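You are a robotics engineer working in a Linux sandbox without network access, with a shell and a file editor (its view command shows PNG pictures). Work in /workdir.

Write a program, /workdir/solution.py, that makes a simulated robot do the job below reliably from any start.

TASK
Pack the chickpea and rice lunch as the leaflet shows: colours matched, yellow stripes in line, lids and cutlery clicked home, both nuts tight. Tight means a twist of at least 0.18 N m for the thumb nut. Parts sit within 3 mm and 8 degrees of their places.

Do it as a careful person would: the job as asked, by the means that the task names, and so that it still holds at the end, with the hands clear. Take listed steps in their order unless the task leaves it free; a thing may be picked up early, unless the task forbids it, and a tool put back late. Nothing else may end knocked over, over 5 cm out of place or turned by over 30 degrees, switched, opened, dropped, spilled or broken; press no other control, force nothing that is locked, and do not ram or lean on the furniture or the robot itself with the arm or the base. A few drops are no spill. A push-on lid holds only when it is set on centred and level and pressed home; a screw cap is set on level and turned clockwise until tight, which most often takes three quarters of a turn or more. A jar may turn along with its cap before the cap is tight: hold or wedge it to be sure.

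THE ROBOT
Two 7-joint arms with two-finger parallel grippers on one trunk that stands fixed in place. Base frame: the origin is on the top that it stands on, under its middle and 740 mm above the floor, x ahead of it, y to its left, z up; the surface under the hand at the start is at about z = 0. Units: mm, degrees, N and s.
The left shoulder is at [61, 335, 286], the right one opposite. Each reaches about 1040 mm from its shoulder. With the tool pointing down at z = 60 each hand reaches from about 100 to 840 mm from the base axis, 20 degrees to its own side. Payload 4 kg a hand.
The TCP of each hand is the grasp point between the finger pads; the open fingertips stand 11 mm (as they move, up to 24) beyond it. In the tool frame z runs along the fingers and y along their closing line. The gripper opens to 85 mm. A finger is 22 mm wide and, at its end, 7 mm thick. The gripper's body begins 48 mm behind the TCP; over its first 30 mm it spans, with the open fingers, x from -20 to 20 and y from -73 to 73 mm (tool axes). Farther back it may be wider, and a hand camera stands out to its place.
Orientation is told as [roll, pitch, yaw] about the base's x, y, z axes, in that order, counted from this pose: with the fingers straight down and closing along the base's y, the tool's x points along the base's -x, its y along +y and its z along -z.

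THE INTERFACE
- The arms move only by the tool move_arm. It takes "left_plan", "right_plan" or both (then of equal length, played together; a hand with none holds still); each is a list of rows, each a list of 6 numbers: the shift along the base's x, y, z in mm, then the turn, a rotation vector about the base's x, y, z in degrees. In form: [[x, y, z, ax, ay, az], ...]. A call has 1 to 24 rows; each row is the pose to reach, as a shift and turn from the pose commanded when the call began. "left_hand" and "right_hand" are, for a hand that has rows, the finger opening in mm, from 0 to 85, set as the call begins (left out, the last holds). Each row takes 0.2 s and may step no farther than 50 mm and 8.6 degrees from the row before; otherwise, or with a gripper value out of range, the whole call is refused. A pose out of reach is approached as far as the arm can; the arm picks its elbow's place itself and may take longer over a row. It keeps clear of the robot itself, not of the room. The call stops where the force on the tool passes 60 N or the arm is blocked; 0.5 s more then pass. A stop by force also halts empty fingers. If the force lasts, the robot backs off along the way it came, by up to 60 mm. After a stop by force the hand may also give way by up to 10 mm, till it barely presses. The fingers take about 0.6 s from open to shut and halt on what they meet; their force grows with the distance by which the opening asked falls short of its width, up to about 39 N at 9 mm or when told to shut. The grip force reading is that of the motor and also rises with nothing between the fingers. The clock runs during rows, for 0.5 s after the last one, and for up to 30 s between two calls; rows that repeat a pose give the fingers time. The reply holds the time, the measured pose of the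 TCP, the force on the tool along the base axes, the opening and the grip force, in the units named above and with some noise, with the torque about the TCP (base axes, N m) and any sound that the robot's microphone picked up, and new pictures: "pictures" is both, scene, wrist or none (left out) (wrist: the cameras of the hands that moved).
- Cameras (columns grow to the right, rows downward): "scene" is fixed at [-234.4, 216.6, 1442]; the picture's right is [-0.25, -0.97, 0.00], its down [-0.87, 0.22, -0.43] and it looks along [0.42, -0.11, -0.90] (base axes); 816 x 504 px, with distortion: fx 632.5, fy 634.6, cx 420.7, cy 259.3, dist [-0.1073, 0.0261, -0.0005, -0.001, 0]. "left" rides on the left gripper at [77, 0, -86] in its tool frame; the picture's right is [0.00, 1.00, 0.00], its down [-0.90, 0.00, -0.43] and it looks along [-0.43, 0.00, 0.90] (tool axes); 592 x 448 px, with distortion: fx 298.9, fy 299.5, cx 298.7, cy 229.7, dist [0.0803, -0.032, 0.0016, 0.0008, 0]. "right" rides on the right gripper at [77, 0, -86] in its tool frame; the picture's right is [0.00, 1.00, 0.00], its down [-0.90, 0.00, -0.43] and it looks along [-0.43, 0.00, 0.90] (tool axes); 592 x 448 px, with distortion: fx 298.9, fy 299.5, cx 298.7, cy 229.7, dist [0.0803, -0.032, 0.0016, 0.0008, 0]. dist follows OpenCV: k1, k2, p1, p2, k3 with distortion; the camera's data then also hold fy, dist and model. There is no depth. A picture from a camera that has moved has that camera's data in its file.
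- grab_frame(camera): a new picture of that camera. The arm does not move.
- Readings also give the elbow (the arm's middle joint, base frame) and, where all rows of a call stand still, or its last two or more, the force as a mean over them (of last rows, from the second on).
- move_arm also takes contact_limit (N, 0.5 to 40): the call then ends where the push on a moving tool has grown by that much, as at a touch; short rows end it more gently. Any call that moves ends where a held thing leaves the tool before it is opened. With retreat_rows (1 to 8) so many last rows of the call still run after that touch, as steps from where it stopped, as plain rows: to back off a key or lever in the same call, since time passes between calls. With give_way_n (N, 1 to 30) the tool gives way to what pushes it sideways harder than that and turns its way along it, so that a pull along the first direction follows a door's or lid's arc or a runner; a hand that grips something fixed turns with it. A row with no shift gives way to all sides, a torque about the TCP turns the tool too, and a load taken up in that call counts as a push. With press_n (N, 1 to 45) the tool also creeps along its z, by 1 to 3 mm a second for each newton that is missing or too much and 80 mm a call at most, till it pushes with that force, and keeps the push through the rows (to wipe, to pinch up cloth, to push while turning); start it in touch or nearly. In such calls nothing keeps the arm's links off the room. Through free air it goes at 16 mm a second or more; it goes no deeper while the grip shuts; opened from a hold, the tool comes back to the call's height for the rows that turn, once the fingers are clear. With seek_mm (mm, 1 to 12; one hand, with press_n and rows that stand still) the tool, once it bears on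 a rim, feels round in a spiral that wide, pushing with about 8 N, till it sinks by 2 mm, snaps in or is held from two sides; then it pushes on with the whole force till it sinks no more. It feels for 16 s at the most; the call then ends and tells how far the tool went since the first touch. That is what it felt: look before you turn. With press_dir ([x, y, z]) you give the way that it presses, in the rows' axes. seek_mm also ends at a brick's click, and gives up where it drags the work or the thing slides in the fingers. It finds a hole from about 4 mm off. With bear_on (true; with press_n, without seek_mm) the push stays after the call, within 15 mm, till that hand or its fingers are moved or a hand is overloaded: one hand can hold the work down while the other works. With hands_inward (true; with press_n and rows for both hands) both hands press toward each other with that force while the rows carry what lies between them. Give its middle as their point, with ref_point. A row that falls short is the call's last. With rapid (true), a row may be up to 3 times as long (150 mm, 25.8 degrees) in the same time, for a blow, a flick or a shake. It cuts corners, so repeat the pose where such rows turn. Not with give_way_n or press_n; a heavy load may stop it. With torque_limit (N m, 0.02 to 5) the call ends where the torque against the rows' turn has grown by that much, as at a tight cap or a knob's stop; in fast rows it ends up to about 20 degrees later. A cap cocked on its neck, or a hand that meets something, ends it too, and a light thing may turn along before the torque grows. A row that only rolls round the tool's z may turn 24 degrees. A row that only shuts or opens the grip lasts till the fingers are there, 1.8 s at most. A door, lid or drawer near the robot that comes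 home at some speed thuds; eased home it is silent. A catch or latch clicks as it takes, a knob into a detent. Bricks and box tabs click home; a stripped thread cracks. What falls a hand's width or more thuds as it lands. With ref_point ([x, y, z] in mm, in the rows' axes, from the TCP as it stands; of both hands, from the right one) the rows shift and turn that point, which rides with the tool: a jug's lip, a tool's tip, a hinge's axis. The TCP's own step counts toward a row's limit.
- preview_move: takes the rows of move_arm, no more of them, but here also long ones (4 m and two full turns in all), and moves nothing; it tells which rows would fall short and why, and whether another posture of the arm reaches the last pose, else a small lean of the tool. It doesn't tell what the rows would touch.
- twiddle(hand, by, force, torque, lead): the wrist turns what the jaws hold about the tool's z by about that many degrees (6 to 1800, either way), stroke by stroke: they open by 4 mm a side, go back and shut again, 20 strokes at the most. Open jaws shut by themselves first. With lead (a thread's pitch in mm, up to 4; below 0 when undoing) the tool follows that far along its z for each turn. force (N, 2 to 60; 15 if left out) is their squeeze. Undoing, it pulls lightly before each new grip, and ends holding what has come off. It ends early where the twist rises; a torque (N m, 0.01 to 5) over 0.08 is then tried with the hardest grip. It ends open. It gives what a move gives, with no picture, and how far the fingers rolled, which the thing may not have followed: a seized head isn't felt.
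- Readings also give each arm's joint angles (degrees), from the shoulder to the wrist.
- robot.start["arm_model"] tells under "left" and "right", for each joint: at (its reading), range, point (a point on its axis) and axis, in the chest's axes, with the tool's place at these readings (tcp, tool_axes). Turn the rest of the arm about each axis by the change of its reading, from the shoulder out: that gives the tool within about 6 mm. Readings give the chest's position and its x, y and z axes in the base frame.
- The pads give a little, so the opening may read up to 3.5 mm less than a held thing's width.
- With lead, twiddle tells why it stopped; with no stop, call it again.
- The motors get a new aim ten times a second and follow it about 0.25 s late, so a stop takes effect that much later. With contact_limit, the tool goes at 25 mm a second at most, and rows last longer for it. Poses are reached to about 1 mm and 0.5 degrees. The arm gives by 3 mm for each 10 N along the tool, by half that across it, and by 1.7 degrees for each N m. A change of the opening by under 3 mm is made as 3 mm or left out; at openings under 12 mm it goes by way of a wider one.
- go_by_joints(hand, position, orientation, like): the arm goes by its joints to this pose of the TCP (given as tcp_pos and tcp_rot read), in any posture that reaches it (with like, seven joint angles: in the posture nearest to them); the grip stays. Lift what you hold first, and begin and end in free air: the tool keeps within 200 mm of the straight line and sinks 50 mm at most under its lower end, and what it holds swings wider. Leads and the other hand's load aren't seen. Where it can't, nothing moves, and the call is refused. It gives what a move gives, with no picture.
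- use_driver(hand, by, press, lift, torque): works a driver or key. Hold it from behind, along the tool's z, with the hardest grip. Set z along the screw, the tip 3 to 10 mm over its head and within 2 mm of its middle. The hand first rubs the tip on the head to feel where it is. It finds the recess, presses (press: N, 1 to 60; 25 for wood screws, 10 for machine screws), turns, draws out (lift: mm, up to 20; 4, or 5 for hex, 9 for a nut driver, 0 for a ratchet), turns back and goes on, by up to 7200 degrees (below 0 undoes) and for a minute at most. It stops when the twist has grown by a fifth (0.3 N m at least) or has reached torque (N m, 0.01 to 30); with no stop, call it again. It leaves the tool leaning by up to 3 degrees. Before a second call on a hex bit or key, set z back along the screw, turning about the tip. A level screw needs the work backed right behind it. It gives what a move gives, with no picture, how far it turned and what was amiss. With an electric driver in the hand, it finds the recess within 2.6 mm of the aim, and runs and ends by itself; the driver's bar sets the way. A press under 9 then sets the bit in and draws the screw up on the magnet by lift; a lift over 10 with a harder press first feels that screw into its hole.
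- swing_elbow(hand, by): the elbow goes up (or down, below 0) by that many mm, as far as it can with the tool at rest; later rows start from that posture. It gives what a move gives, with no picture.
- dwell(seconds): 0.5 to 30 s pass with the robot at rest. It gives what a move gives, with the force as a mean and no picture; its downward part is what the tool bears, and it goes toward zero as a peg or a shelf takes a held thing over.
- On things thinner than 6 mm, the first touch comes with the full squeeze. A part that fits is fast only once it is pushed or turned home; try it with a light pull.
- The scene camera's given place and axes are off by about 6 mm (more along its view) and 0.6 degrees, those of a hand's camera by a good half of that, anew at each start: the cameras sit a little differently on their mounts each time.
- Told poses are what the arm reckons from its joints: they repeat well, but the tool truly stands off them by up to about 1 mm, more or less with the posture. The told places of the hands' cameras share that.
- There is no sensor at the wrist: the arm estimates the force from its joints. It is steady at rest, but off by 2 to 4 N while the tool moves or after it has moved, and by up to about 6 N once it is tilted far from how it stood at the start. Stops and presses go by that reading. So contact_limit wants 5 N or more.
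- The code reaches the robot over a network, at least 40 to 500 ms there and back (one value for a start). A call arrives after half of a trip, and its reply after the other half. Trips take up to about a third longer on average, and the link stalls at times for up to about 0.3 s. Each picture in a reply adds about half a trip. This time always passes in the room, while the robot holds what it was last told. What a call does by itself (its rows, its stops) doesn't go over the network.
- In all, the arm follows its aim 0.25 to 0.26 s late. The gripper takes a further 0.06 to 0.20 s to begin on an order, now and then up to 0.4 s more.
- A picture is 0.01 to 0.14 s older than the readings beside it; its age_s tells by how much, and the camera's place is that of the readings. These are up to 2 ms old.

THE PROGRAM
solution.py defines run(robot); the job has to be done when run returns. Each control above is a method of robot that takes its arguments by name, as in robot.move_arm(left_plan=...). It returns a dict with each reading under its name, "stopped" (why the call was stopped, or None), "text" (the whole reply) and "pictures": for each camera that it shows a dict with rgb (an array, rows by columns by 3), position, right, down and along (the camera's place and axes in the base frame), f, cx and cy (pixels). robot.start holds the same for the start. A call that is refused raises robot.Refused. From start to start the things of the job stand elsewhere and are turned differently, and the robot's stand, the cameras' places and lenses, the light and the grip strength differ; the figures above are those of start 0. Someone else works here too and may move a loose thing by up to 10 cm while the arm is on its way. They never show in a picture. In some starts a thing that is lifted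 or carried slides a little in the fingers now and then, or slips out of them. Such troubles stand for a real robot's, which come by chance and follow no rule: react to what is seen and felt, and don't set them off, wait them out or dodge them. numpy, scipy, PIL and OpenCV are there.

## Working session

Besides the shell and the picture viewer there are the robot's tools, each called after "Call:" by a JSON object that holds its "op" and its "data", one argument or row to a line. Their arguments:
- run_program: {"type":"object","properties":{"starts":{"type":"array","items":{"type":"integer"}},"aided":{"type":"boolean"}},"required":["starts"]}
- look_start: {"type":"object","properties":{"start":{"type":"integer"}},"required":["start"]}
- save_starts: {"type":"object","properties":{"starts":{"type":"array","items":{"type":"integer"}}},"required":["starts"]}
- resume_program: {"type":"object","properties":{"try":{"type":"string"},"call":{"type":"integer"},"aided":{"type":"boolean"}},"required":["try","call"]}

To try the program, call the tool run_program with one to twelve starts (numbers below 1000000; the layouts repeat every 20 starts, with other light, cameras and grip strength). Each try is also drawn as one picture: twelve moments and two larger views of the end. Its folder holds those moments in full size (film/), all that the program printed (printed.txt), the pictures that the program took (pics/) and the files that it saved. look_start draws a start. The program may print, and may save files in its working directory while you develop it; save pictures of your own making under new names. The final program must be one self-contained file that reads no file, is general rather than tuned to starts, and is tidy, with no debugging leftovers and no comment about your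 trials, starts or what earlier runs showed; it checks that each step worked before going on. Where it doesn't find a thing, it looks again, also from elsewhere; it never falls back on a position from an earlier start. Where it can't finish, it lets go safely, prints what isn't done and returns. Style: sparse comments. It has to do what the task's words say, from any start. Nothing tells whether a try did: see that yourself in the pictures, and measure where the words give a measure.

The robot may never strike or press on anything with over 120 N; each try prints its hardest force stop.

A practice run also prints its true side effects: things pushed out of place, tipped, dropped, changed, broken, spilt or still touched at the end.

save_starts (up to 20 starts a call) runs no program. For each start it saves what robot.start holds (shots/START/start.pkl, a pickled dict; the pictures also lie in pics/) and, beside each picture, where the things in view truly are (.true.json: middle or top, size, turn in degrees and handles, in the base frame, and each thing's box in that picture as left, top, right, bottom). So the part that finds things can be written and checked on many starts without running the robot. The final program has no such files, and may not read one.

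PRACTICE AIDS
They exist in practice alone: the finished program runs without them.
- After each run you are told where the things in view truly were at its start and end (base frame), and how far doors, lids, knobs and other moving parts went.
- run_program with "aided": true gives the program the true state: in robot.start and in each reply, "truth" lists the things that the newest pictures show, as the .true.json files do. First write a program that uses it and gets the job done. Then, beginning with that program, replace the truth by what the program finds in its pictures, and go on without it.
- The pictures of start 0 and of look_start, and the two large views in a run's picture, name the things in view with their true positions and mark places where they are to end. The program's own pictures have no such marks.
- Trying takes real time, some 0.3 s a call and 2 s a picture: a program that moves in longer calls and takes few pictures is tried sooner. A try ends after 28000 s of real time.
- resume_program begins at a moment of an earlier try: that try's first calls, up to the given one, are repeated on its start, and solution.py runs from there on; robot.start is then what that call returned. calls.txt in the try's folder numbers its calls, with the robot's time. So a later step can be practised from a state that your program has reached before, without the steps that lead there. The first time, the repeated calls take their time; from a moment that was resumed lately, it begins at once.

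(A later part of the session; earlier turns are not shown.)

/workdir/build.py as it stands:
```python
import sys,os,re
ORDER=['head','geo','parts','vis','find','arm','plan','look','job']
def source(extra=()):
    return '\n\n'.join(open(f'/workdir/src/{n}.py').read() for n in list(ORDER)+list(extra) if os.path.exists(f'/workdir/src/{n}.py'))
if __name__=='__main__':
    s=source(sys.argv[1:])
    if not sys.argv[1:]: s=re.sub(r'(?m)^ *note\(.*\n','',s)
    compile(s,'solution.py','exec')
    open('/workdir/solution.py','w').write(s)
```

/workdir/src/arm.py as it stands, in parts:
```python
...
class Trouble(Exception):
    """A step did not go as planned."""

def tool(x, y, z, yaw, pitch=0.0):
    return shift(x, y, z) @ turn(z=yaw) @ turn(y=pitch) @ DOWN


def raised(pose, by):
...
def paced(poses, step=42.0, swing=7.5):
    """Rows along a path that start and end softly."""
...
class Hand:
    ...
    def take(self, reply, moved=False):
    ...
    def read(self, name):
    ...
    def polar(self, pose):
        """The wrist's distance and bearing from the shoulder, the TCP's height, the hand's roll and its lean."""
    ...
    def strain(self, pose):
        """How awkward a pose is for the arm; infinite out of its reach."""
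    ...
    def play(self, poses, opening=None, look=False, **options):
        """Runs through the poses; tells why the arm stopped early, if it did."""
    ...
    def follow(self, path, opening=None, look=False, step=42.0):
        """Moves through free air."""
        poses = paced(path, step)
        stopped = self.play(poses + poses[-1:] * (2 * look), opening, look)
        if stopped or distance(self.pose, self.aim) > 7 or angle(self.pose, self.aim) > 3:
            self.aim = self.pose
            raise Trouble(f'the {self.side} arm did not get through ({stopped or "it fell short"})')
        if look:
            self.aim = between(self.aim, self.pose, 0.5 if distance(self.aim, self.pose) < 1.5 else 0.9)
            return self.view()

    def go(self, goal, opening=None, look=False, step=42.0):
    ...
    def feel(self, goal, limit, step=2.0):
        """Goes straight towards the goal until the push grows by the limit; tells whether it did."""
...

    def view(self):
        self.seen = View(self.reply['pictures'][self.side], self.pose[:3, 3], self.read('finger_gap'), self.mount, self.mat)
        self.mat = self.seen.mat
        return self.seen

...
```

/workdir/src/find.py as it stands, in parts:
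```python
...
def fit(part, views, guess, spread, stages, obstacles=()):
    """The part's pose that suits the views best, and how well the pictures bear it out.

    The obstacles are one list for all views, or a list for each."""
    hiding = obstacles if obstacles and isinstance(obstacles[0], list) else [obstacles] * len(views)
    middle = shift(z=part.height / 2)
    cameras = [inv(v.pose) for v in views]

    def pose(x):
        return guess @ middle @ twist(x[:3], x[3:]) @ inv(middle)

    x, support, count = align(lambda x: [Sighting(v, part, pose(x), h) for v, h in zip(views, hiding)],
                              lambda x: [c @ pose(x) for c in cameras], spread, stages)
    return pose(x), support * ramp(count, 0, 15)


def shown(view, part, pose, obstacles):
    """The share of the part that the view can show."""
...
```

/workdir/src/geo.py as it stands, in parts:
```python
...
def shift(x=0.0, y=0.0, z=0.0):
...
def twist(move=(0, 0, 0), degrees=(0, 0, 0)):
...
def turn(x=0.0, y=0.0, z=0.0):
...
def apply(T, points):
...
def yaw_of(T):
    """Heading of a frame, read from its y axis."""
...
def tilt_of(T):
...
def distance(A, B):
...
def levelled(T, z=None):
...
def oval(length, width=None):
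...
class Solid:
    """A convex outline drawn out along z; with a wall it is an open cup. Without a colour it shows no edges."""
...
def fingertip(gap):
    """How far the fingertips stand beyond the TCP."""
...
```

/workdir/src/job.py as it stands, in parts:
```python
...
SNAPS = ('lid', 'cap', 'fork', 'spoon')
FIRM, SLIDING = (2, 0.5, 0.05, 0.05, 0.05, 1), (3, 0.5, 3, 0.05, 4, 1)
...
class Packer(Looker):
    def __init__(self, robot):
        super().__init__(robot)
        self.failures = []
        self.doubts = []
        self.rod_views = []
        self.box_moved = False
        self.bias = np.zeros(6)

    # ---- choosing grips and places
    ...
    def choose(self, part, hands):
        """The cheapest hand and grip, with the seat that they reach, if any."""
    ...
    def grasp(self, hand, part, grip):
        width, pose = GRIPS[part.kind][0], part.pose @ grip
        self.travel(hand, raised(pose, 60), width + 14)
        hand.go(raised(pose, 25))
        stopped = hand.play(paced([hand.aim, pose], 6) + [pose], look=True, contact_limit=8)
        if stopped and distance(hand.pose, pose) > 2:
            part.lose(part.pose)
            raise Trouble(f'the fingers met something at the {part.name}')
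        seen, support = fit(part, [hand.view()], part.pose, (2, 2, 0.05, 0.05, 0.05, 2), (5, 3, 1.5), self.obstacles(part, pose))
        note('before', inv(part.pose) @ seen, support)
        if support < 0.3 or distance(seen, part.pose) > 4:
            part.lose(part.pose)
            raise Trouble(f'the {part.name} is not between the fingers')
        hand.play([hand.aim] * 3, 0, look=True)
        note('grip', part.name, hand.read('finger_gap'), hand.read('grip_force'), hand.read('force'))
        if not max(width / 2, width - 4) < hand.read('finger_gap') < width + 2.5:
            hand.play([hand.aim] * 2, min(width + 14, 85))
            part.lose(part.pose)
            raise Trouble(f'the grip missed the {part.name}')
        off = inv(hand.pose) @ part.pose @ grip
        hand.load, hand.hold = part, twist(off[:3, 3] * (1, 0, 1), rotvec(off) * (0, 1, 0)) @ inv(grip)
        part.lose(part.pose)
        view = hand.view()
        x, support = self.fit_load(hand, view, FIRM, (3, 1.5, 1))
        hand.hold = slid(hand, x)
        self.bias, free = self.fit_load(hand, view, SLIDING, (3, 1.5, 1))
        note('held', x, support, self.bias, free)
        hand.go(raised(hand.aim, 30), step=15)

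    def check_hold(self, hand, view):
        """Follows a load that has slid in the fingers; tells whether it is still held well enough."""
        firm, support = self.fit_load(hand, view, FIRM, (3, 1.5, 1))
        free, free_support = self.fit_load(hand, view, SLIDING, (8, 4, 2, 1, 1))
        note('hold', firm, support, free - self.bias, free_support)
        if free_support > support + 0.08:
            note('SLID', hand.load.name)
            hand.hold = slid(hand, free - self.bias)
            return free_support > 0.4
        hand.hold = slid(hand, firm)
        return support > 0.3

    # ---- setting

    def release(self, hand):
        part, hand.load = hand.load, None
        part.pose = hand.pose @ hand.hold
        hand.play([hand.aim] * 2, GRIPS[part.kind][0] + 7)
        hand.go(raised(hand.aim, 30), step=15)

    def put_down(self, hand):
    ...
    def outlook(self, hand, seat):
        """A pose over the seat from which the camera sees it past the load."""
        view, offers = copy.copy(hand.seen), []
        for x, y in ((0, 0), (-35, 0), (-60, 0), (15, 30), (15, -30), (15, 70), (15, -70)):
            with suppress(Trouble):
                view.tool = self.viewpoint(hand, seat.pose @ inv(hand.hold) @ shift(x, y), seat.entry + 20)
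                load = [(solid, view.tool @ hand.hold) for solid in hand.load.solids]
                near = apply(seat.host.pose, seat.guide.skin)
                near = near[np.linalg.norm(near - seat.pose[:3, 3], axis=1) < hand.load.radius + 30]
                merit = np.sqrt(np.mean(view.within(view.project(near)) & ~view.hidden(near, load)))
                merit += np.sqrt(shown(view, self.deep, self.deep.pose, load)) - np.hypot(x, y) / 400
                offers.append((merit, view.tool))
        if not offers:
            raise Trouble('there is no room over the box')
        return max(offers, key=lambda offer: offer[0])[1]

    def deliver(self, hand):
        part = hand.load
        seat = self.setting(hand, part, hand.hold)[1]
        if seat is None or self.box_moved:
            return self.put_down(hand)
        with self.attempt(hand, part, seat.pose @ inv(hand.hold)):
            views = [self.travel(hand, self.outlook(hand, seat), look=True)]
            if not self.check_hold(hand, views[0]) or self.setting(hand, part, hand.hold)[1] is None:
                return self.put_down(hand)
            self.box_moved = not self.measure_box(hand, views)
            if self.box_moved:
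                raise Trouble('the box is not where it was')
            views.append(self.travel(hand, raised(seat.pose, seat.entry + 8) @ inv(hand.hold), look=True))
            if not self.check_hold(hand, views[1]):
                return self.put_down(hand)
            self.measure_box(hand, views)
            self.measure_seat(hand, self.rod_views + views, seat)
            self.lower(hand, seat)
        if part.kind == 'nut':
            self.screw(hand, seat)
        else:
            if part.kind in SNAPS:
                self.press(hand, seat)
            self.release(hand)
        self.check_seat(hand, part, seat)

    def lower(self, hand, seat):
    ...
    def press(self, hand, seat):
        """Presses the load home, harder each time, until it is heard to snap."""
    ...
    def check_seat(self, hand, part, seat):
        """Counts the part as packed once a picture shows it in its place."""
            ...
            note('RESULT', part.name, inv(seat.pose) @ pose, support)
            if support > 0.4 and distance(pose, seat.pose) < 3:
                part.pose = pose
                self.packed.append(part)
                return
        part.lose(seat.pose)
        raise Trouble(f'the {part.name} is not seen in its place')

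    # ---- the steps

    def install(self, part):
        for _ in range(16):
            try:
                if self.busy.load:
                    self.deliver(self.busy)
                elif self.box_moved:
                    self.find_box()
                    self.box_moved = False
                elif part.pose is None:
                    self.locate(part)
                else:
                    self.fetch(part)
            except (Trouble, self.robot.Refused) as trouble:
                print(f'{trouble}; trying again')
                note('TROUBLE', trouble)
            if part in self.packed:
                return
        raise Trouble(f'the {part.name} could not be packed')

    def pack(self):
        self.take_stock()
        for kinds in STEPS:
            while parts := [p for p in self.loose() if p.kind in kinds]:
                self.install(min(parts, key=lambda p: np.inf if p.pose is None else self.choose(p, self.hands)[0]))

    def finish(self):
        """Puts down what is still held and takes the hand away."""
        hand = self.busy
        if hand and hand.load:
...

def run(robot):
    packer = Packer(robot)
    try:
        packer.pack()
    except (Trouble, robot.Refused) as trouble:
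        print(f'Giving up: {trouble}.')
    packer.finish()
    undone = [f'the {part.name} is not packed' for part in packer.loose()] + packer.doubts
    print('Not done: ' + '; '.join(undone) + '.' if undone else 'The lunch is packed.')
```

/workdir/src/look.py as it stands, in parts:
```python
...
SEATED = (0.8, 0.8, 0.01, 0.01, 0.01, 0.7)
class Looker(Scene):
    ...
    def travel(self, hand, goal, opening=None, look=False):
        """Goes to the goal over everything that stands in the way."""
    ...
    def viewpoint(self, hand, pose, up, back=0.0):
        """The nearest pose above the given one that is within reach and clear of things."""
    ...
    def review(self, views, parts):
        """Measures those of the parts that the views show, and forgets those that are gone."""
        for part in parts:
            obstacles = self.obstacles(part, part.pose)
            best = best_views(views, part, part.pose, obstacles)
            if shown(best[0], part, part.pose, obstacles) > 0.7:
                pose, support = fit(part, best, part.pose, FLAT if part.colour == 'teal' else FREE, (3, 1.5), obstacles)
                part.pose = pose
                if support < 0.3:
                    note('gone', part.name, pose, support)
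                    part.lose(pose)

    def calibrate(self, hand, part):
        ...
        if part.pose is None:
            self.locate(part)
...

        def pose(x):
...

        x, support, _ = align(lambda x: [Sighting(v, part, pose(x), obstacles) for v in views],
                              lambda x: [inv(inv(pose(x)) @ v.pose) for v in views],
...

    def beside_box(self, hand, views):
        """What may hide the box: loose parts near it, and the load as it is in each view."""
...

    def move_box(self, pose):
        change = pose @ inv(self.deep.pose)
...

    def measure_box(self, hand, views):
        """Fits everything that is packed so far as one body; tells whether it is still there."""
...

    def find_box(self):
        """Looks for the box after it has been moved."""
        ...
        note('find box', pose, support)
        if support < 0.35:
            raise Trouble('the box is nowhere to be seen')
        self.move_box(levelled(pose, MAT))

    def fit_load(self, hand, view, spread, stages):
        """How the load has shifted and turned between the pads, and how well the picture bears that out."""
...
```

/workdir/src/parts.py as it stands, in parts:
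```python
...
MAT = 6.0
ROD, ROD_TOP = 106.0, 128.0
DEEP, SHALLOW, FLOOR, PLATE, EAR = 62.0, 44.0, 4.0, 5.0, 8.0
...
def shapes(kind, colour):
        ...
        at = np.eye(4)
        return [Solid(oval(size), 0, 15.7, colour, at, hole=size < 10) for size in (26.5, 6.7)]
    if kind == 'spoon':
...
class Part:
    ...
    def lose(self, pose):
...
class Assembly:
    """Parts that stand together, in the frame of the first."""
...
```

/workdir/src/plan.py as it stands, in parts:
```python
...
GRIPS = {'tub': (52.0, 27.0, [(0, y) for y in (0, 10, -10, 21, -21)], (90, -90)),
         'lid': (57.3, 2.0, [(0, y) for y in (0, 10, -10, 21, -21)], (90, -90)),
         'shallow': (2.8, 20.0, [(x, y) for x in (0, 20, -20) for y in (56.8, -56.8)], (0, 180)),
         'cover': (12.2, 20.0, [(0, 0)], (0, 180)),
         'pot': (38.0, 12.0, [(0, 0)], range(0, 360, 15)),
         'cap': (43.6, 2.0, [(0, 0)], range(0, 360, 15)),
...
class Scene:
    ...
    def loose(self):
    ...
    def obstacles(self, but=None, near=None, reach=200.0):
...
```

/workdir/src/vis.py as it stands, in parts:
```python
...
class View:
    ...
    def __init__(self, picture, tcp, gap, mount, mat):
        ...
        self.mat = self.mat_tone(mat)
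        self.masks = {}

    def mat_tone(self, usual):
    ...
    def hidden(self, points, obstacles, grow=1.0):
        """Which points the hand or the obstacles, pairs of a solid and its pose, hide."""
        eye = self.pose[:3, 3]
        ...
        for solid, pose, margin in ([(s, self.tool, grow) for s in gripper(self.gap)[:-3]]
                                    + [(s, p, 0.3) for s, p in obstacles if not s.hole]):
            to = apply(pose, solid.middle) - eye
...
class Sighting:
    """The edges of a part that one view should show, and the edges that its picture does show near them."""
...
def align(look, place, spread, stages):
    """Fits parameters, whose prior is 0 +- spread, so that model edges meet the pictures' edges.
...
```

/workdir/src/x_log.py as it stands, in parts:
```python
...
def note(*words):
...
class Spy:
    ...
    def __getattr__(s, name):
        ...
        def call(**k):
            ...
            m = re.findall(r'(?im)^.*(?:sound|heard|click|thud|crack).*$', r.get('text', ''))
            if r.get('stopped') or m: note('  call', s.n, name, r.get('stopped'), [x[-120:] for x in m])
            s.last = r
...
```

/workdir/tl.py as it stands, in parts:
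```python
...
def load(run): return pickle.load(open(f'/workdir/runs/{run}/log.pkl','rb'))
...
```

View /workdir/v/a.png

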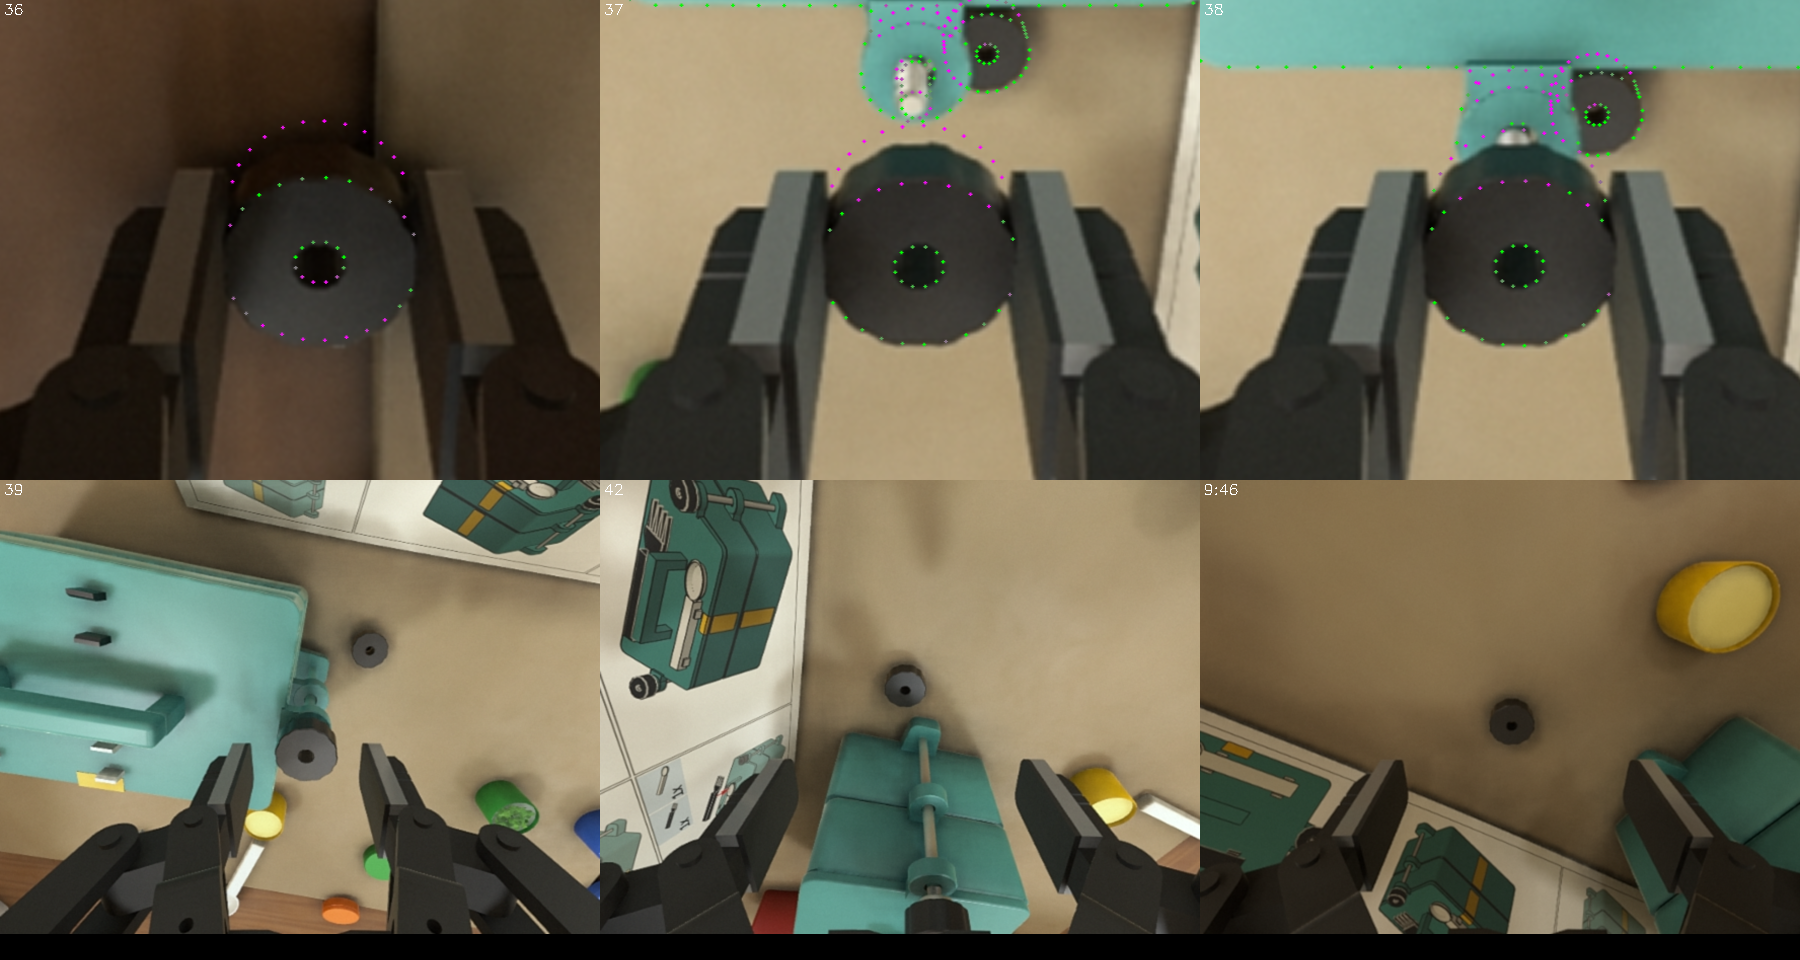

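```bash
cd /workdir; python3 - <<'E'
p='src/parts.py'; s=open(p).read()
s=s.replace("""        return [Solid(oval(size), 0, 15.7, colour, at, hole=size < 10) for size in (26.5, 6.7)]""","""        return [Solid(oval(size), 4.5, 15.7, colour, at, hole=size < 10) for size in (26.5, 6.7)] + [Solid(oval(14), 0, 4.5)]""")
open(p,'w').write(s)

p='src/vis.py'; s=open(p).read()
s=s.replace("        self.masks = {}\n","        self.masks, self.load = {}, []\n")
s=s.replace("""Which points the hand or the obstacles, pairs""","""Which points the hand, its load or the obstacles, pairs""").replace("for s, p in obstacles if not s.hole]","for s, p in [*obstacles, *self.load] if not s.hole]")
open(p,'w').write(s)

p='src/find.py'; s=open(p).read()
s=s.replace('''    """The part's pose that suits the views best, and how well the pictures bear it out.

    The obstacles are one list for all views, or a list for each."""
    hiding = obstacles if obstacles and isinstance(obstacles[0], list) else [obstacles] * len(views)
''','''    """The part's pose that suits the views best, and how well the pictures bear it out."""
''').replace("[Sighting(v, part, pose(x), h) for v, h in zip(views, hiding)]","[Sighting(v, part, pose(x), obstacles) for v in views]"); open(p,'w').write(s)

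p='src/look.py'; s=open(p).read()
a=s.index("    def beside_box"); b=s.index("    def move_box")
s=s[:a]+s[b:]
a=s.index("    def measure_box"); b=s.index("    def find_box")
s=s[:a]+'''    def measure_box(self, views):
        """Fits everything that is packed so far as one body; tells whether it is still there."""
        near = [(p.solids[0], p.pose) for p in self.loose() if p.pose is not None and distance(p.pose, self.deep.pose) < 250]
        pose, support = fit(Assembly(self.packed), views, levelled(self.deep.pose, MAT), (3, 3, 0.01, 0.01, 0.01, 2),
                            (4, 2, 1), near)
        note('box', pose, inv(self.deep.pose) @ pose, support)
        if support > 0.3:
            self.move_box(pose)
        return support > 0.3

    def measure_seat(self, views, seat):
        """Fits just the shape that guides the load into its seat."""
        others = [(s, p.pose) for p in self.packed if p is not seat.guide for s in p.solids if s.colour != 'steel']
        pose, support = fit(seat.guide, views, seat.host.pose, SEATED, (2, 1, 1), others)
        note('guide', seat.guide.name, inv(seat.host.pose) @ pose, support)
        if support > 0.4:
            seat.host.pose = pose

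'''+s[b:]
s=s.replace("        if support < 0.35:\n            raise Trouble('the box is nowhere","        if support < 0.3:\n            raise Trouble('the box is nowhere")
a=s.index("    def fit_load")
s=s[:a].rstrip()+'\n'
open(p,'w').write(s)

p='src/arm.py'; s=open(p).read()
s=s.replace('''    def view(self):''','''    def roll(self, degrees, step=22.0, **options):
        """Rolls the hand about its own axis, clockwise as seen from above."""
        count = int(abs(degrees) / step) + 1
        stopped = self.play([self.aim @ turn(z=degrees * (k + 1) / count) for k in range(count)], **options)
        if stopped:
            self.aim = self.pose
        return stopped

    def slid(self, change):
        """The hold after the load has shifted and turned between the pads."""
        pads = shift(z=fingertip(GRIPS[self.load.kind][0]) - 8)
        return pads @ twist(change[:3], change[3:]) @ inv(pads) @ self.hold

    def fit_load(self, view, spread, stages):
        camera = inv(view.pose) @ view.tool
        return align(lambda x: [Sighting(view, self.load, view.tool @ self.slid(x))],
                     lambda x: [camera @ self.slid(x)], spread, stages)[:2]

    def view(self):''')
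s=s.replace("raise Trouble(f'the {self.side} arm did not get through ({stopped or \"it fell short\"})')","raise Blocked(f'the {self.side} arm did not get through')")
s=s.replace('''def tool(x''','''class Blocked(Trouble):
    """An arm met something on its way."""


def tool(x''')
open(p,'w').write(s)

p='src/job.py'; s=open(p).read()
s=s.replace("self.measure_box(hand, ","self.measure_box(").replace("self.measure_seat(hand, ","self.measure_seat(")
a=s.index("        view = hand.view()\n        x, support = self.fit_load"); b=s.index("    # ---- setting")
s=s[:a]+'''        view = hand.view()
        change, self.fresh = hand.fit_load(view, FIRM, (3, 1.5, 1))
        hand.hold = hand.slid(change)
        self.bias, _ = hand.fit_load(view, SLIDING, (3, 1.5, 1))
        note('held', change, self.fresh, self.bias, _)
        self.unsure = part.kind == 'nut' and tilt_of(part.last) > 1
        if hand.feel(raised(hand.aim, 25), 18, 4):
            self.release(hand)
            raise Trouble(f'the {part.name} is caught')

    def check_hold(self, hand, view):
        """Follows a load that has slid in the fingers; tells whether it is still held well enough."""
        firm, support = hand.fit_load(view, FIRM, (6, 3, 1.5, 1))
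        free, free_support = hand.fit_load(view, SLIDING, (8, 4, 2, 1, 1))
        note('hold', firm, support, free - self.bias, free_support)
        slid = support < self.fresh - 0.15 and free_support > support + 0.1
        hand.hold = hand.slid(free - self.bias if slid else firm)
        view.load = [(solid, view.tool @ hand.hold) for solid in hand.load.solids]
        self.unsure |= slid or support < 0.3
        return not self.unsure

'''+s[b:]
s=s.replace("        self.box_moved = False\n        self.bias = np.zeros(6)\n","        self.box_moved = self.unsure = False\n        self.bias, self.fresh = np.zeros(6), 0.0\n")
s=s.replace("if seat is None or self.box_moved:","if seat is None or self.box_moved or self.unsure:")
s=s.replace("""                load = [(solid, view.tool @ hand.hold) for solid in hand.load.solids]
""","""                view.load = [(solid, view.tool @ hand.hold) for solid in hand.load.solids]
""").replace("~view.hidden(near, load)","~view.hidden(near, ())").replace("shown(view, self.deep, self.deep.pose, load)","shown(view, self.deep, self.deep.pose, ())")
s=s.replace("""        if part.kind == 'nut':
            self.screw(hand, seat)
        else:
            if part.kind in SNAPS:
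                self.press(hand, seat)
            self.release(hand)
        self.check_seat(hand, part, seat)
""","""        if part.kind == 'nut':
            return self.run_down(hand, seat)
        if part.kind in SNAPS:
            self.press(hand, seat)
        self.release(hand)
        self.check_seat(hand, part, seat)
""")
s=s.replace('''    # ---- the steps
''','''    # ---- the nuts

    def upright(self, hand, nut, roll):
        """The hand over a rod, with its fingertips just above the cover's ear."""
        x, y = nut.pose[:2, 3]
        z = MAT + DEEP + SHALLOW + EAR + 5 + fingertip(GRIPS['nut'][0])
        return tool(x, y, z, hand.polar(tool(x, y, z, 0))[1] + roll)

    def roll_to(self, hand, nut, roll):
        hand.roll(hand.polar(hand.aim)[3] - roll)
        hand.go(self.upright(hand, nut, roll), step=5)

    def run_down(self, hand, seat):
        """Spins a nut most of the way down. Tightened alone, it would lever the cover off the other rod."""
        nut, width = hand.load, GRIPS['nut'][0]
        hand.load, nut.pose = None, shift(*(hand.pose @ hand.hold)[:2, 3], seat.pose[2, 3] + 6)
        hand.roll(hand.polar(hand.aim)[3] - 50, torque_limit=0.3)
        for _ in range(5):
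            hand.play([hand.aim], width + 9)
            self.roll_to(hand, nut, 320)
            hand.play([hand.aim], 0)
            note('  stroke', hand.read('finger_gap'), hand.read('force'), hand.read('moment'), hand.pose, hand.read('joint angles'))
            if abs(hand.read('finger_gap') - width) > 3:
                hand.play([hand.aim], width + 14)
                nut.lose(nut.pose)
                raise Trouble('the nut has come off its rod')
            stopped = hand.roll(280, torque_limit=0.35)
            note('    turned', hand.read('force'), hand.read('moment'), hand.pose)
            if stopped:
                break
        hand.play([hand.aim], width + 12)
        self.packed.append(nut)
        hand.go(raised(hand.aim, 40), step=15)

    def tighten(self, nut):
        """Twists a nut tight; tells how far it turned until then."""
        width = GRIPS['nut'][0]
        hand = min(self.hands, key=lambda h: h.strain(self.upright(h, nut, 180)) + 0.3 * (h is not self.busy))
        view = self.travel(hand, self.viewpoint(hand, self.upright(hand, nut, 180), 55, 10), 85, look=True)
        self.box_moved = not self.measure_box([view])
        ear = self.deep.pose @ shift(np.sign(apply(inv(self.deep.pose), nut.pose[:3, 3])[0]) * ROD)
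        guess = shift(*ear[:2, 3], nut.pose[2, 3])
        nut.pose, support = fit(nut, [view], guess, (0.7, 0.7, 3, 0.01, 0.01, 0.01), (4, 2, 1))
        note('nut', guess, nut.pose, support)
        if self.box_moved or support < 0.35:
            nut.pose = guess
            raise Trouble('the nut is not seen on its rod')
        pose = self.upright(hand, nut, 180)
        hand.go(raised(pose, 25), width + 14)
        if hand.play(paced([hand.aim, pose], 6), contact_limit=8):
            raise Trouble('the fingers met something at the nut')
        turned = 0.0
        for _ in range(9):
            hand.take(self.robot.twiddle(hand=hand.side, by=400, torque=TIGHT, lead=1.0), moved=True)
            turned += hand.reply['fingers rolled']
            note('  twiddle', hand.reply['fingers rolled'], hand.reply['stopped'], hand.pose, hand.read('joint angles'), hand.read('moment'))
            stopped = hand.reply['stopped']
            if stopped:
                break
            self.roll_to(hand, nut, 180)
        hand.play([hand.aim], width + 14)
        hand.go(raised(hand.aim, 40), step=15)
        if 'torque asked' not in (stopped or ''):
            raise Trouble('the nut did not get tight')
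        return turned

    # ---- the steps
''')
s=s.replace("""self.choose(p, self.hands)[0]))
""","""self.choose(p, self.hands)[0]))
            if kinds == ('nut',):
                for nut in self.packed[-1], self.packed[-2], self.packed[-1]:
                    note('===== tighten', self.tighten(nut))
""")
s=s.replace("HOPS = ","TIGHT = 0.3\nHOPS = ")
s=s.replace("""            except (Trouble, self.robot.Refused) as trouble:
                print(f'{trouble}; trying again')
                note('TROUBLE', trouble)
""","""            except (Trouble, self.robot.Refused) as trouble:
                print(f'{trouble}; trying again')
                note('TROUBLE', trouble)
                self.knocks += isinstance(trouble, Blocked)
                if self.knocks > 2:
                    break
""").replace("        self.failures = []\n","        self.failures, self.knocks = [], 0\n")
open(p,'w').write(s)
p='src/x_log.py'; s=open(p).read()
s=s.replace("def run(robot):\n    import time","def print(*a, **k):\n    import builtins\n    if 'file' in k: builtins.print(*a, **k)\n    elif 'trying again' not in a[0]: builtins.print(str(a[0])[:150])\ndef run(robot):\n    import time")
s=s.replace("if r.get('stopped') or m:","if (r.get('stopped') and 'as much as was asked' not in r['stopped']) or m:").replace("name, r.get('stopped'), [","name, str(r.get('stopped'))[:110], [")
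open(p,'w').write(s)
E
cat > src/x_nut.py <<'E'
_tighten = Packer.tighten
_N = [0]
def _t(self, nut):
    r = _tighten(self, nut); _N[0] += 1
    if _N[0] == 3:
        hand = self.busy
        hand.roll(hand.polar(hand.aim)[3] - 200); pose = self.upright(hand, nut, 200)
        hand.go(raised(pose, 25)); hand.play(paced([hand.aim, pose], 6), contact_limit=8)
        hand.roll(10); note('free', hand.read('moment')); hand.play([hand.aim], 0); note('shut', hand.read('moment'), hand.read('finger_gap'))
        for k in range(12):
            hand.roll(0.5 if k < 4 else 2); note('  step', k, yaw_of(hand.aim), yaw_of(hand.pose), hand.read('moment'), hand.read('force'), hand.read('finger_gap'))
        hand.play([hand.aim], 41); hand.go(raised(hand.aim, 40))
        self.measure_box([self.travel(hand, self.viewpoint(hand, self.upright(hand, nut, 180), 90, 10), 85, look=True)])
    return r
Packer.tighten = _t
E
grep -m1 -A3 "twiddle" runs/016_start9/replies.txt | head -3; python3 - <<'E'
import pickle
print([k for k in pickle.load(open('/workdir/shots/0/start.pkl','rb'))])
E
sed -i "s/turned += hand.reply\['fingers rolled'\]/note([k for k in hand.reply if not k.startswith(('left', 'right'))]); turned += hand.reply.get('fingers rolled', 0)/; s/note('  twiddle', hand.reply\['fingers rolled'\]/note('  twiddle', hand.reply.get('fingers rolled')/" src/job.py
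python3 build.py x_log x_nut
```

```text
119 twiddle {'hand': 'left', 'by': 360, 'force': 15, 'torque': 0.25, 'lead': 1.0} => t: 301.9
left_tcp_pos: [471.4, 53.4, 152.6]
left_tcp_rot: [0.0, -0.6, 14.8]
['stopped', 'text', 't', 'left_tcp_pos', 'left_tcp_rot', 'left_force', 'left_moment', 'left_finger_gap', 'left_grip_force', 'left_joint angles', 'left_elbow', 'right_tcp_pos', 'right_tcp_rot', 'right_force', 'right_moment', 'right_finger_gap', 'right_grip_force', 'right_joint angles', 'right_elbow', 'chest position', 'chest axes', 'pictures', 'arm_model']
```

Call:
{"op": "run_program", "data": {
  "starts": [24,21,23,25]
}}

```text
start 24: the program ran to its end; ended at 1057 s after 532 calls; force stops 0; side effects: none; picture: runs/017_start24/film.png
truly, at the start (base frame, mm): deep lunch tier middle [464.0, 151.0, 70.0], turned -89.0 degrees; rice tub middle [300.0, 574.0, 29.0], turned 36.0 degrees; chickpea tub middle [351.0, 459.0, 29.0], turned 86.0 degrees; shallow lunch tier middle [497.0, 420.0, 28.0], turned -101.0 degrees; cilantro pot middle [344.0, -186.0, 21.0], turned 10.0 degrees; lemon pot middle [389.0, -39.0, 21.0], turned -71.0 degrees; yogurt pot middle [335.0, -103.0, 21.0], turned 116.0 degrees; chili pot middle [192.0, -18.0, 21.0], turned -4.0 degrees; lunch box cover middle [466.0, -212.0, 24.0], turned -97.0 degrees; rice tub lid middle [187.0, 306.0, 12.0], turned -35.0 degrees; chickpea tub lid middle [327.0, 327.0, 12.0], turned -129.0 degrees; green pot cap middle [182.0, -171.0, 11.0], turned -45.0 degrees; yellow pot cap middle [276.0, -302.0, 10.0], turned 75.0 degrees; blue pot cap middle [254.0, -86.0, 12.0], turned -89.0 degrees; orange pot cap middle [180.0, 54.0, 11.0], turned 70.0 degrees; lunch spoon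 middle [213.0, 155.0, 12.0], turned -31.0 degrees
truly, at the end (base frame, mm): deep lunch tier middle [464.0, 152.0, 70.0], turned -89.0 degrees; shallow lunch tier middle [465.0, 152.0, 90.0], turned -89.0 degrees; lunch box cover middle [465.0, 152.0, 130.0], turned -89.0 degrees; lunch spoon middle [213.0, 155.0, 12.0], turned -31.0 degrees; lunch fork middle [306.0, 129.0, 12.0], turned -89.0 degrees; thumb nut middle [463.0, 258.0, 128.0], turned -29.0 degrees; thumb nut middle [466.0, 46.0, 129.0], turned -20.0 degrees; beige work board middle [466.0, 151.0, 3.0], turned -89.0 degrees; brown carton left wall middle [115.0, -807.0, 9.0], turned to 2.0 degrees (shut 90.0, open 0.0); leaflet middle [655.0, -61.0, 139.0], turned -89.0 degrees; brown carton left bottom flap middle [25.0, -807.0, 9.0], turned to 0.0 degrees (shut 90.0, open 0.0); address label middle [220.0, -592.0, 75.0], turned -90.0 degrees; brown carton front bottom flap middle [21.0, -843.0, 2.0], turned to 0.0 degrees (shut 90.0, open 0.0); brown carton left top flap middle [205.0, -807.0, 9.0], turned to 0.0 degrees (shut 90.0, open 0.0); chickpea carton middle [48.0, -643.0, 21.0], turned 0.0 degrees; brown carton front top flap middle [209.0, -843.0, 2.0], turned to 0.0 degrees (shut 90.0, open 0.0)
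truly, parts that move: brown carton left wall turns from 90 (shut) to 0 (open) degrees: 2 at the start, 2 to 2 on the way, 2 at the end; brown carton left bottom flap turns from 90 (shut) to 0 (open) degrees: 0 at the start, 0 to 0 on the way, 0 at the end; brown carton front bottom flap turns from 90 (shut) to 0 (open) degrees: 0 at the start, 0 to 0 on the way, 0 at the end; brown carton left top flap turns from 90 (shut) to 0 (open) degrees: 0 at the start, 0 to 0 on the way, 0 at the end; brown carton front top flap turns from 90 (shut) to 0 (open) degrees: 0 at the start, 0 to 0 on the way, 0 at the end
Giving up: the left arm did not get through.
Not done: the spoon is not packed; the fork is not packed.

start 21: the program ran to its end; ended at 1788 s after 781 calls; force stops 0; side effects: none; picture: runs/017_start21/film.png
truly, at the start (base frame, mm): deep lunch tier middle [473.0, 160.0, 70.0], turned -90.0 degrees; rice tub middle [305.0, 622.0, 27.0], turned 156.0 degrees; chickpea tub middle [237.0, 468.0, 29.0], turned -83.0 degrees; shallow lunch tier middle [549.0, 442.0, 28.0], turned -6.0 degrees; cilantro pot middle [260.0, -62.0, 21.0], turned -76.0 degrees; lemon pot middle [284.0, 270.0, 21.0], turned 123.0 degrees; yogurt pot middle [177.0, -68.0, 19.0], turned -69.0 degrees; chili pot middle [276.0, -171.0, 21.0], turned 41.0 degrees; lunch box cover middle [473.0, -154.0, 24.0], turned -90.0 degrees; rice tub lid middle [197.0, 85.0, 12.0], turned -87.0 degrees; chickpea tub lid middle [305.0, 373.0, 12.0], turned -92.0 degrees; green pot cap middle [364.0, 156.0, 12.0], turned -91.0 degrees; yellow pot cap middle [207.0, -135.0, 12.0], turned 165.0 degrees; blue pot cap middle [194.0, 16.0, 12.0], turned -173.0 degrees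; orange pot cap middle [339.0, -244.0, 12.0], turned 34.0 degrees; lunch spoon middle [208.0, 178.0, 12.0], turned 7.0 degrees
truly, at the end (base frame, mm): deep lunch tier middle [472.0, 160.0, 70.0], turned -90.0 degrees; shallow lunch tier middle [472.0, 159.0, 90.0], turned -90.0 degrees; lunch box cover middle [472.0, 159.0, 130.0], turned -90.0 degrees; lunch spoon middle [208.0, 178.0, 12.0], turned 7.0 degrees; lunch fork middle [315.0, 140.0, 12.0], turned -90.0 degrees; thumb nut middle [472.0, 266.0, 132.0], turned 98.0 degrees; thumb nut middle [471.0, 54.0, 127.0], turned -108.0 degrees; leaflet middle [-149.0, 877.0, 363.0], turned -179.0 degrees; brown carton left wall middle [115.0, -807.0, 9.0], turned to 2.0 degrees (shut 90.0, open 0.0); brown carton left bottom flap middle [25.0, -807.0, 9.0], turned to 0.0 degrees (shut 90.0, open 0.0); brown carton middle [115.0, -843.0, 2.0], turned -90.0 degrees; address label middle [220.0, -592.0, 75.0], turned -90.0 degrees; brown carton front bottom flap middle [21.0, -843.0, 2.0], turned to 0.0 degrees (shut 90.0, open 0.0); brown carton left top flap middle [205.0, -807.0, 9.0], turned to 0.0 degrees (shut 90.0, open 0.0); chickpea carton middle [48.0, -643.0, 21.0], turned 0.0 degrees; brown carton front top flap middle [209.0, -843.0, 2.0], turned to 0.0 degrees (shut 90.0, open 0.0)
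truly, parts that move: brown carton left wall turns from 90 (shut) to 0 (open) degrees: 2 at the start, 2 to 2 on the way, 2 at the end; brown carton left bottom flap turns from 90 (shut) to 0 (open) degrees: 0 at the start, 0 to 0 on the way, 0 at the end; brown carton front bottom flap turns from 90 (shut) to 0 (open) degrees: 0 at the start, 0 to 0 on the way, 0 at the end; brown carton left top flap turns from 90 (shut) to 0 (open) degrees: 0 at the start, 0 to 0 on the way, 0 at the end; brown carton front top flap turns from 90 (shut) to 0 (open) degrees: 0 at the start, 0 to 0 on the way, 0 at the end
Giving up: the nut did not get tight.
Not done: the spoon is not packed; the fork is not packed.

start 23: the program ran to its end; ended at 1089 s after 540 calls; force stops 0; side effects: none; picture: runs/017_start23/film.png
truly, at the start (base frame, mm): deep lunch tier middle [473.0, 160.0, 70.0], turned -90.0 degrees; rice tub middle [277.0, 572.0, 29.0], turned -121.0 degrees; chickpea tub middle [181.0, 373.0, 28.0], turned 54.0 degrees; shallow lunch tier middle [556.0, 509.0, 28.0], turned 171.0 degrees; cilantro pot middle [226.0, -156.0, 21.0], turned -174.0 degrees; lemon pot middle [383.0, 187.0, 21.0], turned 0.0 degrees; yogurt pot middle [344.0, -267.0, 21.0], turned -176.0 degrees; chili pot middle [182.0, 175.0, 19.0], turned -3.0 degrees; lunch box cover middle [475.0, -140.0, 24.0], turned -90.0 degrees; rice tub lid middle [305.0, 285.0, 12.0], turned -92.0 degrees; chickpea tub lid middle [305.0, 373.0, 12.0], turned -92.0 degrees; green pot cap middle [249.0, 29.0, 12.0], turned -173.0 degrees; yellow pot cap middle [184.0, -272.0, 9.0], turned -82.0 degrees; blue pot cap middle [318.0, -81.0, 12.0], turned 118.0 degrees; orange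 pot cap middle [187.0, -80.0, 11.0], turned 74.0 degrees; lunch spoon middle [259.0, 163.0, 12.0], turned 90.0 degrees
truly, at the end (base frame, mm): deep lunch tier middle [474.0, 161.0, 70.0], turned -90.0 degrees; shallow lunch tier middle [474.0, 160.0, 90.0], turned -90.0 degrees; lunch box cover middle [474.0, 160.0, 130.0], turned -90.0 degrees; lunch spoon middle [259.0, 163.0, 12.0], turned 90.0 degrees; lunch fork middle [321.0, 164.0, 12.0], turned -90.0 degrees; thumb nut middle [474.0, 55.0, 129.0], turned 44.0 degrees; thumb nut middle [473.0, 267.0, 128.0], turned -93.0 degrees; beige work board middle [475.0, 160.0, 3.0], turned -90.0 degrees; brown carton left wall middle [115.0, -807.0, 9.0], turned to 2.0 degrees (shut 90.0, open 0.0); leaflet middle [661.0, -55.0, 139.0], turned -90.0 degrees; brown carton left bottom flap middle [25.0, -807.0, 9.0], turned to 0.0 degrees (shut 90.0, open 0.0); address label middle [220.0, -592.0, 75.0], turned -90.0 degrees; brown carton front bottom flap middle [21.0, -843.0, 2.0], turned to 0.0 degrees (shut 90.0, open 0.0); brown carton left top flap middle [205.0, -807.0, 9.0], turned to 0.0 degrees (shut 90.0, open 0.0); chickpea carton middle [48.0, -643.0, 21.0], turned 0.0 degrees; brown carton front top flap middle [209.0, -843.0, 2.0], turned to 0.0 degrees (shut 90.0, open 0.0)
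truly, parts that move: brown carton left wall turns from 90 (shut) to 0 (open) degrees: 2 at the start, 2 to 2 on the way, 2 at the end; brown carton left bottom flap turns from 90 (shut) to 0 (open) degrees: 0 at the start, 0 to 0 on the way, 0 at the end; brown carton front bottom flap turns from 90 (shut) to 0 (open) degrees: 0 at the start, 0 to 0 on the way, 0 at the end; brown carton left top flap turns from 90 (shut) to 0 (open) degrees: 0 at the start, 0 to 0 on the way, 0 at the end; brown carton front top flap turns from 90 (shut) to 0 (open) degrees: 0 at the start, 0 to 0 on the way, 0 at the end
Giving up: the left arm did not get through.
Not done: the spoon is not packed; the fork is not packed.

start 25: the program ran to its end; ended at 634 s after 343 calls; force stops 0; side effects: lunch yogurt is still touched; picture: runs/017_start25/film.png
truly, at the start (base frame, mm): deep lunch tier middle [473.0, 160.0, 70.0], turned -90.0 degrees; rice tub middle [238.0, 605.0, 28.0], turned 106.0 degrees; chickpea tub middle [267.0, 495.0, 29.0], turned 57.0 degrees; shallow lunch tier middle [500.0, 428.0, 28.0], turned -178.0 degrees; cilantro pot middle [404.0, -17.0, 21.0], turned 102.0 degrees; lemon pot middle [262.0, 159.0, 21.0], turned -7.0 degrees; yogurt pot middle [178.0, -240.0, 19.0], turned 178.0 degrees; chili pot middle [177.0, 221.0, 19.0], turned -137.0 degrees; lunch box cover middle [451.0, -195.0, 24.0], turned -81.0 degrees; rice tub lid middle [305.0, 285.0, 12.0], turned -92.0 degrees; chickpea tub lid middle [305.0, 373.0, 12.0], turned -92.0 degrees; green pot cap middle [308.0, -58.0, 12.0], turned 168.0 degrees; yellow pot cap middle [331.0, -287.0, 10.0], turned -8.0 degrees; blue pot cap middle [225.0, -87.0,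 12.0], turned 31.0 degrees; orange pot cap middle [243.0, -302.0, 6.0], turned -166.0 degrees; lunch spoon middle [186.0, 21.0, 11.0], turned -38.0 degrees
truly, at the end (base frame, mm): deep lunch tier middle [473.0, 160.0, 70.0], turned -90.0 degrees; shallow lunch tier middle [474.0, 159.0, 90.0], turned -90.0 degrees; cilantro pot middle [448.0, 204.0, 87.0], turned -126.0 degrees; lemon pot middle [448.0, 115.0, 87.0], turned -20.0 degrees; yogurt pot middle [179.0, -241.0, 43.0], turned 178.0 degrees; chili pot middle [499.0, 115.0, 87.0], turned -154.0 degrees; lunch box cover middle [451.0, -195.0, 24.0], turned -81.0 degrees; green pot cap middle [308.0, -58.0, 12.0], turned 168.0 degrees; yellow pot cap middle [331.0, -287.0, 10.0], turned -8.0 degrees; blue pot cap middle [225.0, -87.0, 12.0], turned 31.0 degrees; orange pot cap middle [243.0, -302.0, 6.0], turned -166.0 degrees; lunch spoon middle [186.0, 21.0, 11.0], turned -38.0 degrees; lunch fork middle [315.0, 141.0, 12.0], turned -90.0 degrees; thumb nut middle [182.0, 355.0, 11.0], turned -172.0 degrees; thumb nut middle [349.0, -2.0, 14.0], turned 101.0 degrees; rice box middle [48.0, -543.0, 20.0], turned 3.0 degrees
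Giving up: the blue pot could not be packed.
Not done: the cover is not packed; the orange cap is not packed; the blue cap is not packed; the yellow cap is not packed; the green cap is not packed
```

```bash
cd /workdir; cat > sm.sh <<'E'
for d in runs/$1_*; do echo "## $d $(tail -1 $d/calls.txt | cut -d' ' -f1-3) $(grep -c '^  view' $d/log.txt) views, $(grep -c RESULT $d/log.txt) results, $(grep -c '^  hop' $d/log.txt) hops, $(grep ^cpu $d/log.txt)"; awk '/^=====/{c=$2" "$3} /TROUBLE|gone|put down|Error|find box|located|thud|crack|passed its|held thing/{print "   ["c"] "$0}' $d/log.txt | cut -c1-170 | head -${2:-14}; done
E
bash sm.sh 017
```

```text
## runs/017_start21 781 1787.7 s 180 views, 14 results, 69 hops, cpu 79.37
   [red tub] put down red tub [331.0 499.8 55.4 y180.0 t9.6]
   [red tub]   call 102 move_arm stopped in row 7 (left hand): the held thing left the tool; the commanded pose is now the measured one []
   [red tub] TROUBLE the red tub slipped out of the fingers
   [red tub] located red tub [313.4 500.1 2.4 y88.8 t0.6]
   [green pot] TROUBLE the green pot does not go into its place
   [green pot] TROUBLE the green pot does not go into its place
   [green pot] put down green pot [454.9 373.5 46.8 y75.0 t0.1]
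   [orange cap] put down orange cap [330.2 -24.8 30.3 y59.9 t3.0]
   [orange cap] put down orange cap [330.3 -24.6 29.7 y-149.9 t0.3]
   [blue cap] put down blue cap [455.3 374.8 28.1 y90.0 t0.5]
   [nut 10.20] TROUBLE the right arm cannot get there
   [nut 10.04] put down nut [348.9 6.3 34.8 y-45.1 t20.0]
   [nut 0.28] TROUBLE the nut has come off its rod
   [nut 0.28] located nut [461.6 -93.3 0.8 y-0.2 t0.8]
## runs/017_start23 540 1089.0 s 140 views, 14 results, 16 hops, cpu 66.62
   [orange cap] put down orange cap [429.9 373.0 30.2 y-75.0 t0.1]
   [nut 9.20] put down nut [354.8 0.0 33.1 y-90.0 t0.0]
## runs/017_start24 532 1057.1 s 135 views, 14 results, 20 hops, cpu 63.01
   [white lid] TROUBLE the right arm did not get through
   [white lid] TROUBLE the right arm cannot get there
   [white lid] TROUBLE the right arm cannot get there
   [white lid] TROUBLE the right arm cannot get there
   [nut 9.16] put down nut [554.8 320.6 34.5 y90.1 t9.9]
## runs/017_start25 343 633.9 s 97 views, 8 results, 8 hops, cpu 39.82
   [white lid]   call 113 move_arm stopped in row 8 (right hand): the held thing left the tool; the commanded pose is now the measured one ['heard: thud']
   [white lid] TROUBLE the white lid slipped out of the fingers
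   [white lid] located white lid [360.2 250.3 4.9 y88.0 t1.8]
   [red lid] put down red lid [269.8 -193.3 28.2 y60.0 t0.4]
   [shallow 0.00] put down shallow [502.8 350.6 56.0 y150.3 t0.1]
   [orange pot] TROUBLE the right arm cannot get there
   [blue pot] TROUBLE the left arm cannot get there
   [blue pot] TROUBLE the left arm cannot get there
   [blue pot] TROUBLE the left arm cannot get there
   [blue pot] TROUBLE the left arm cannot get there
   [blue pot] TROUBLE the left arm cannot get there
   [blue pot] TROUBLE the left arm cannot get there
   [blue pot] TROUBLE the left arm cannot get there
   [blue pot] TROUBLE the left arm cannot get there
```

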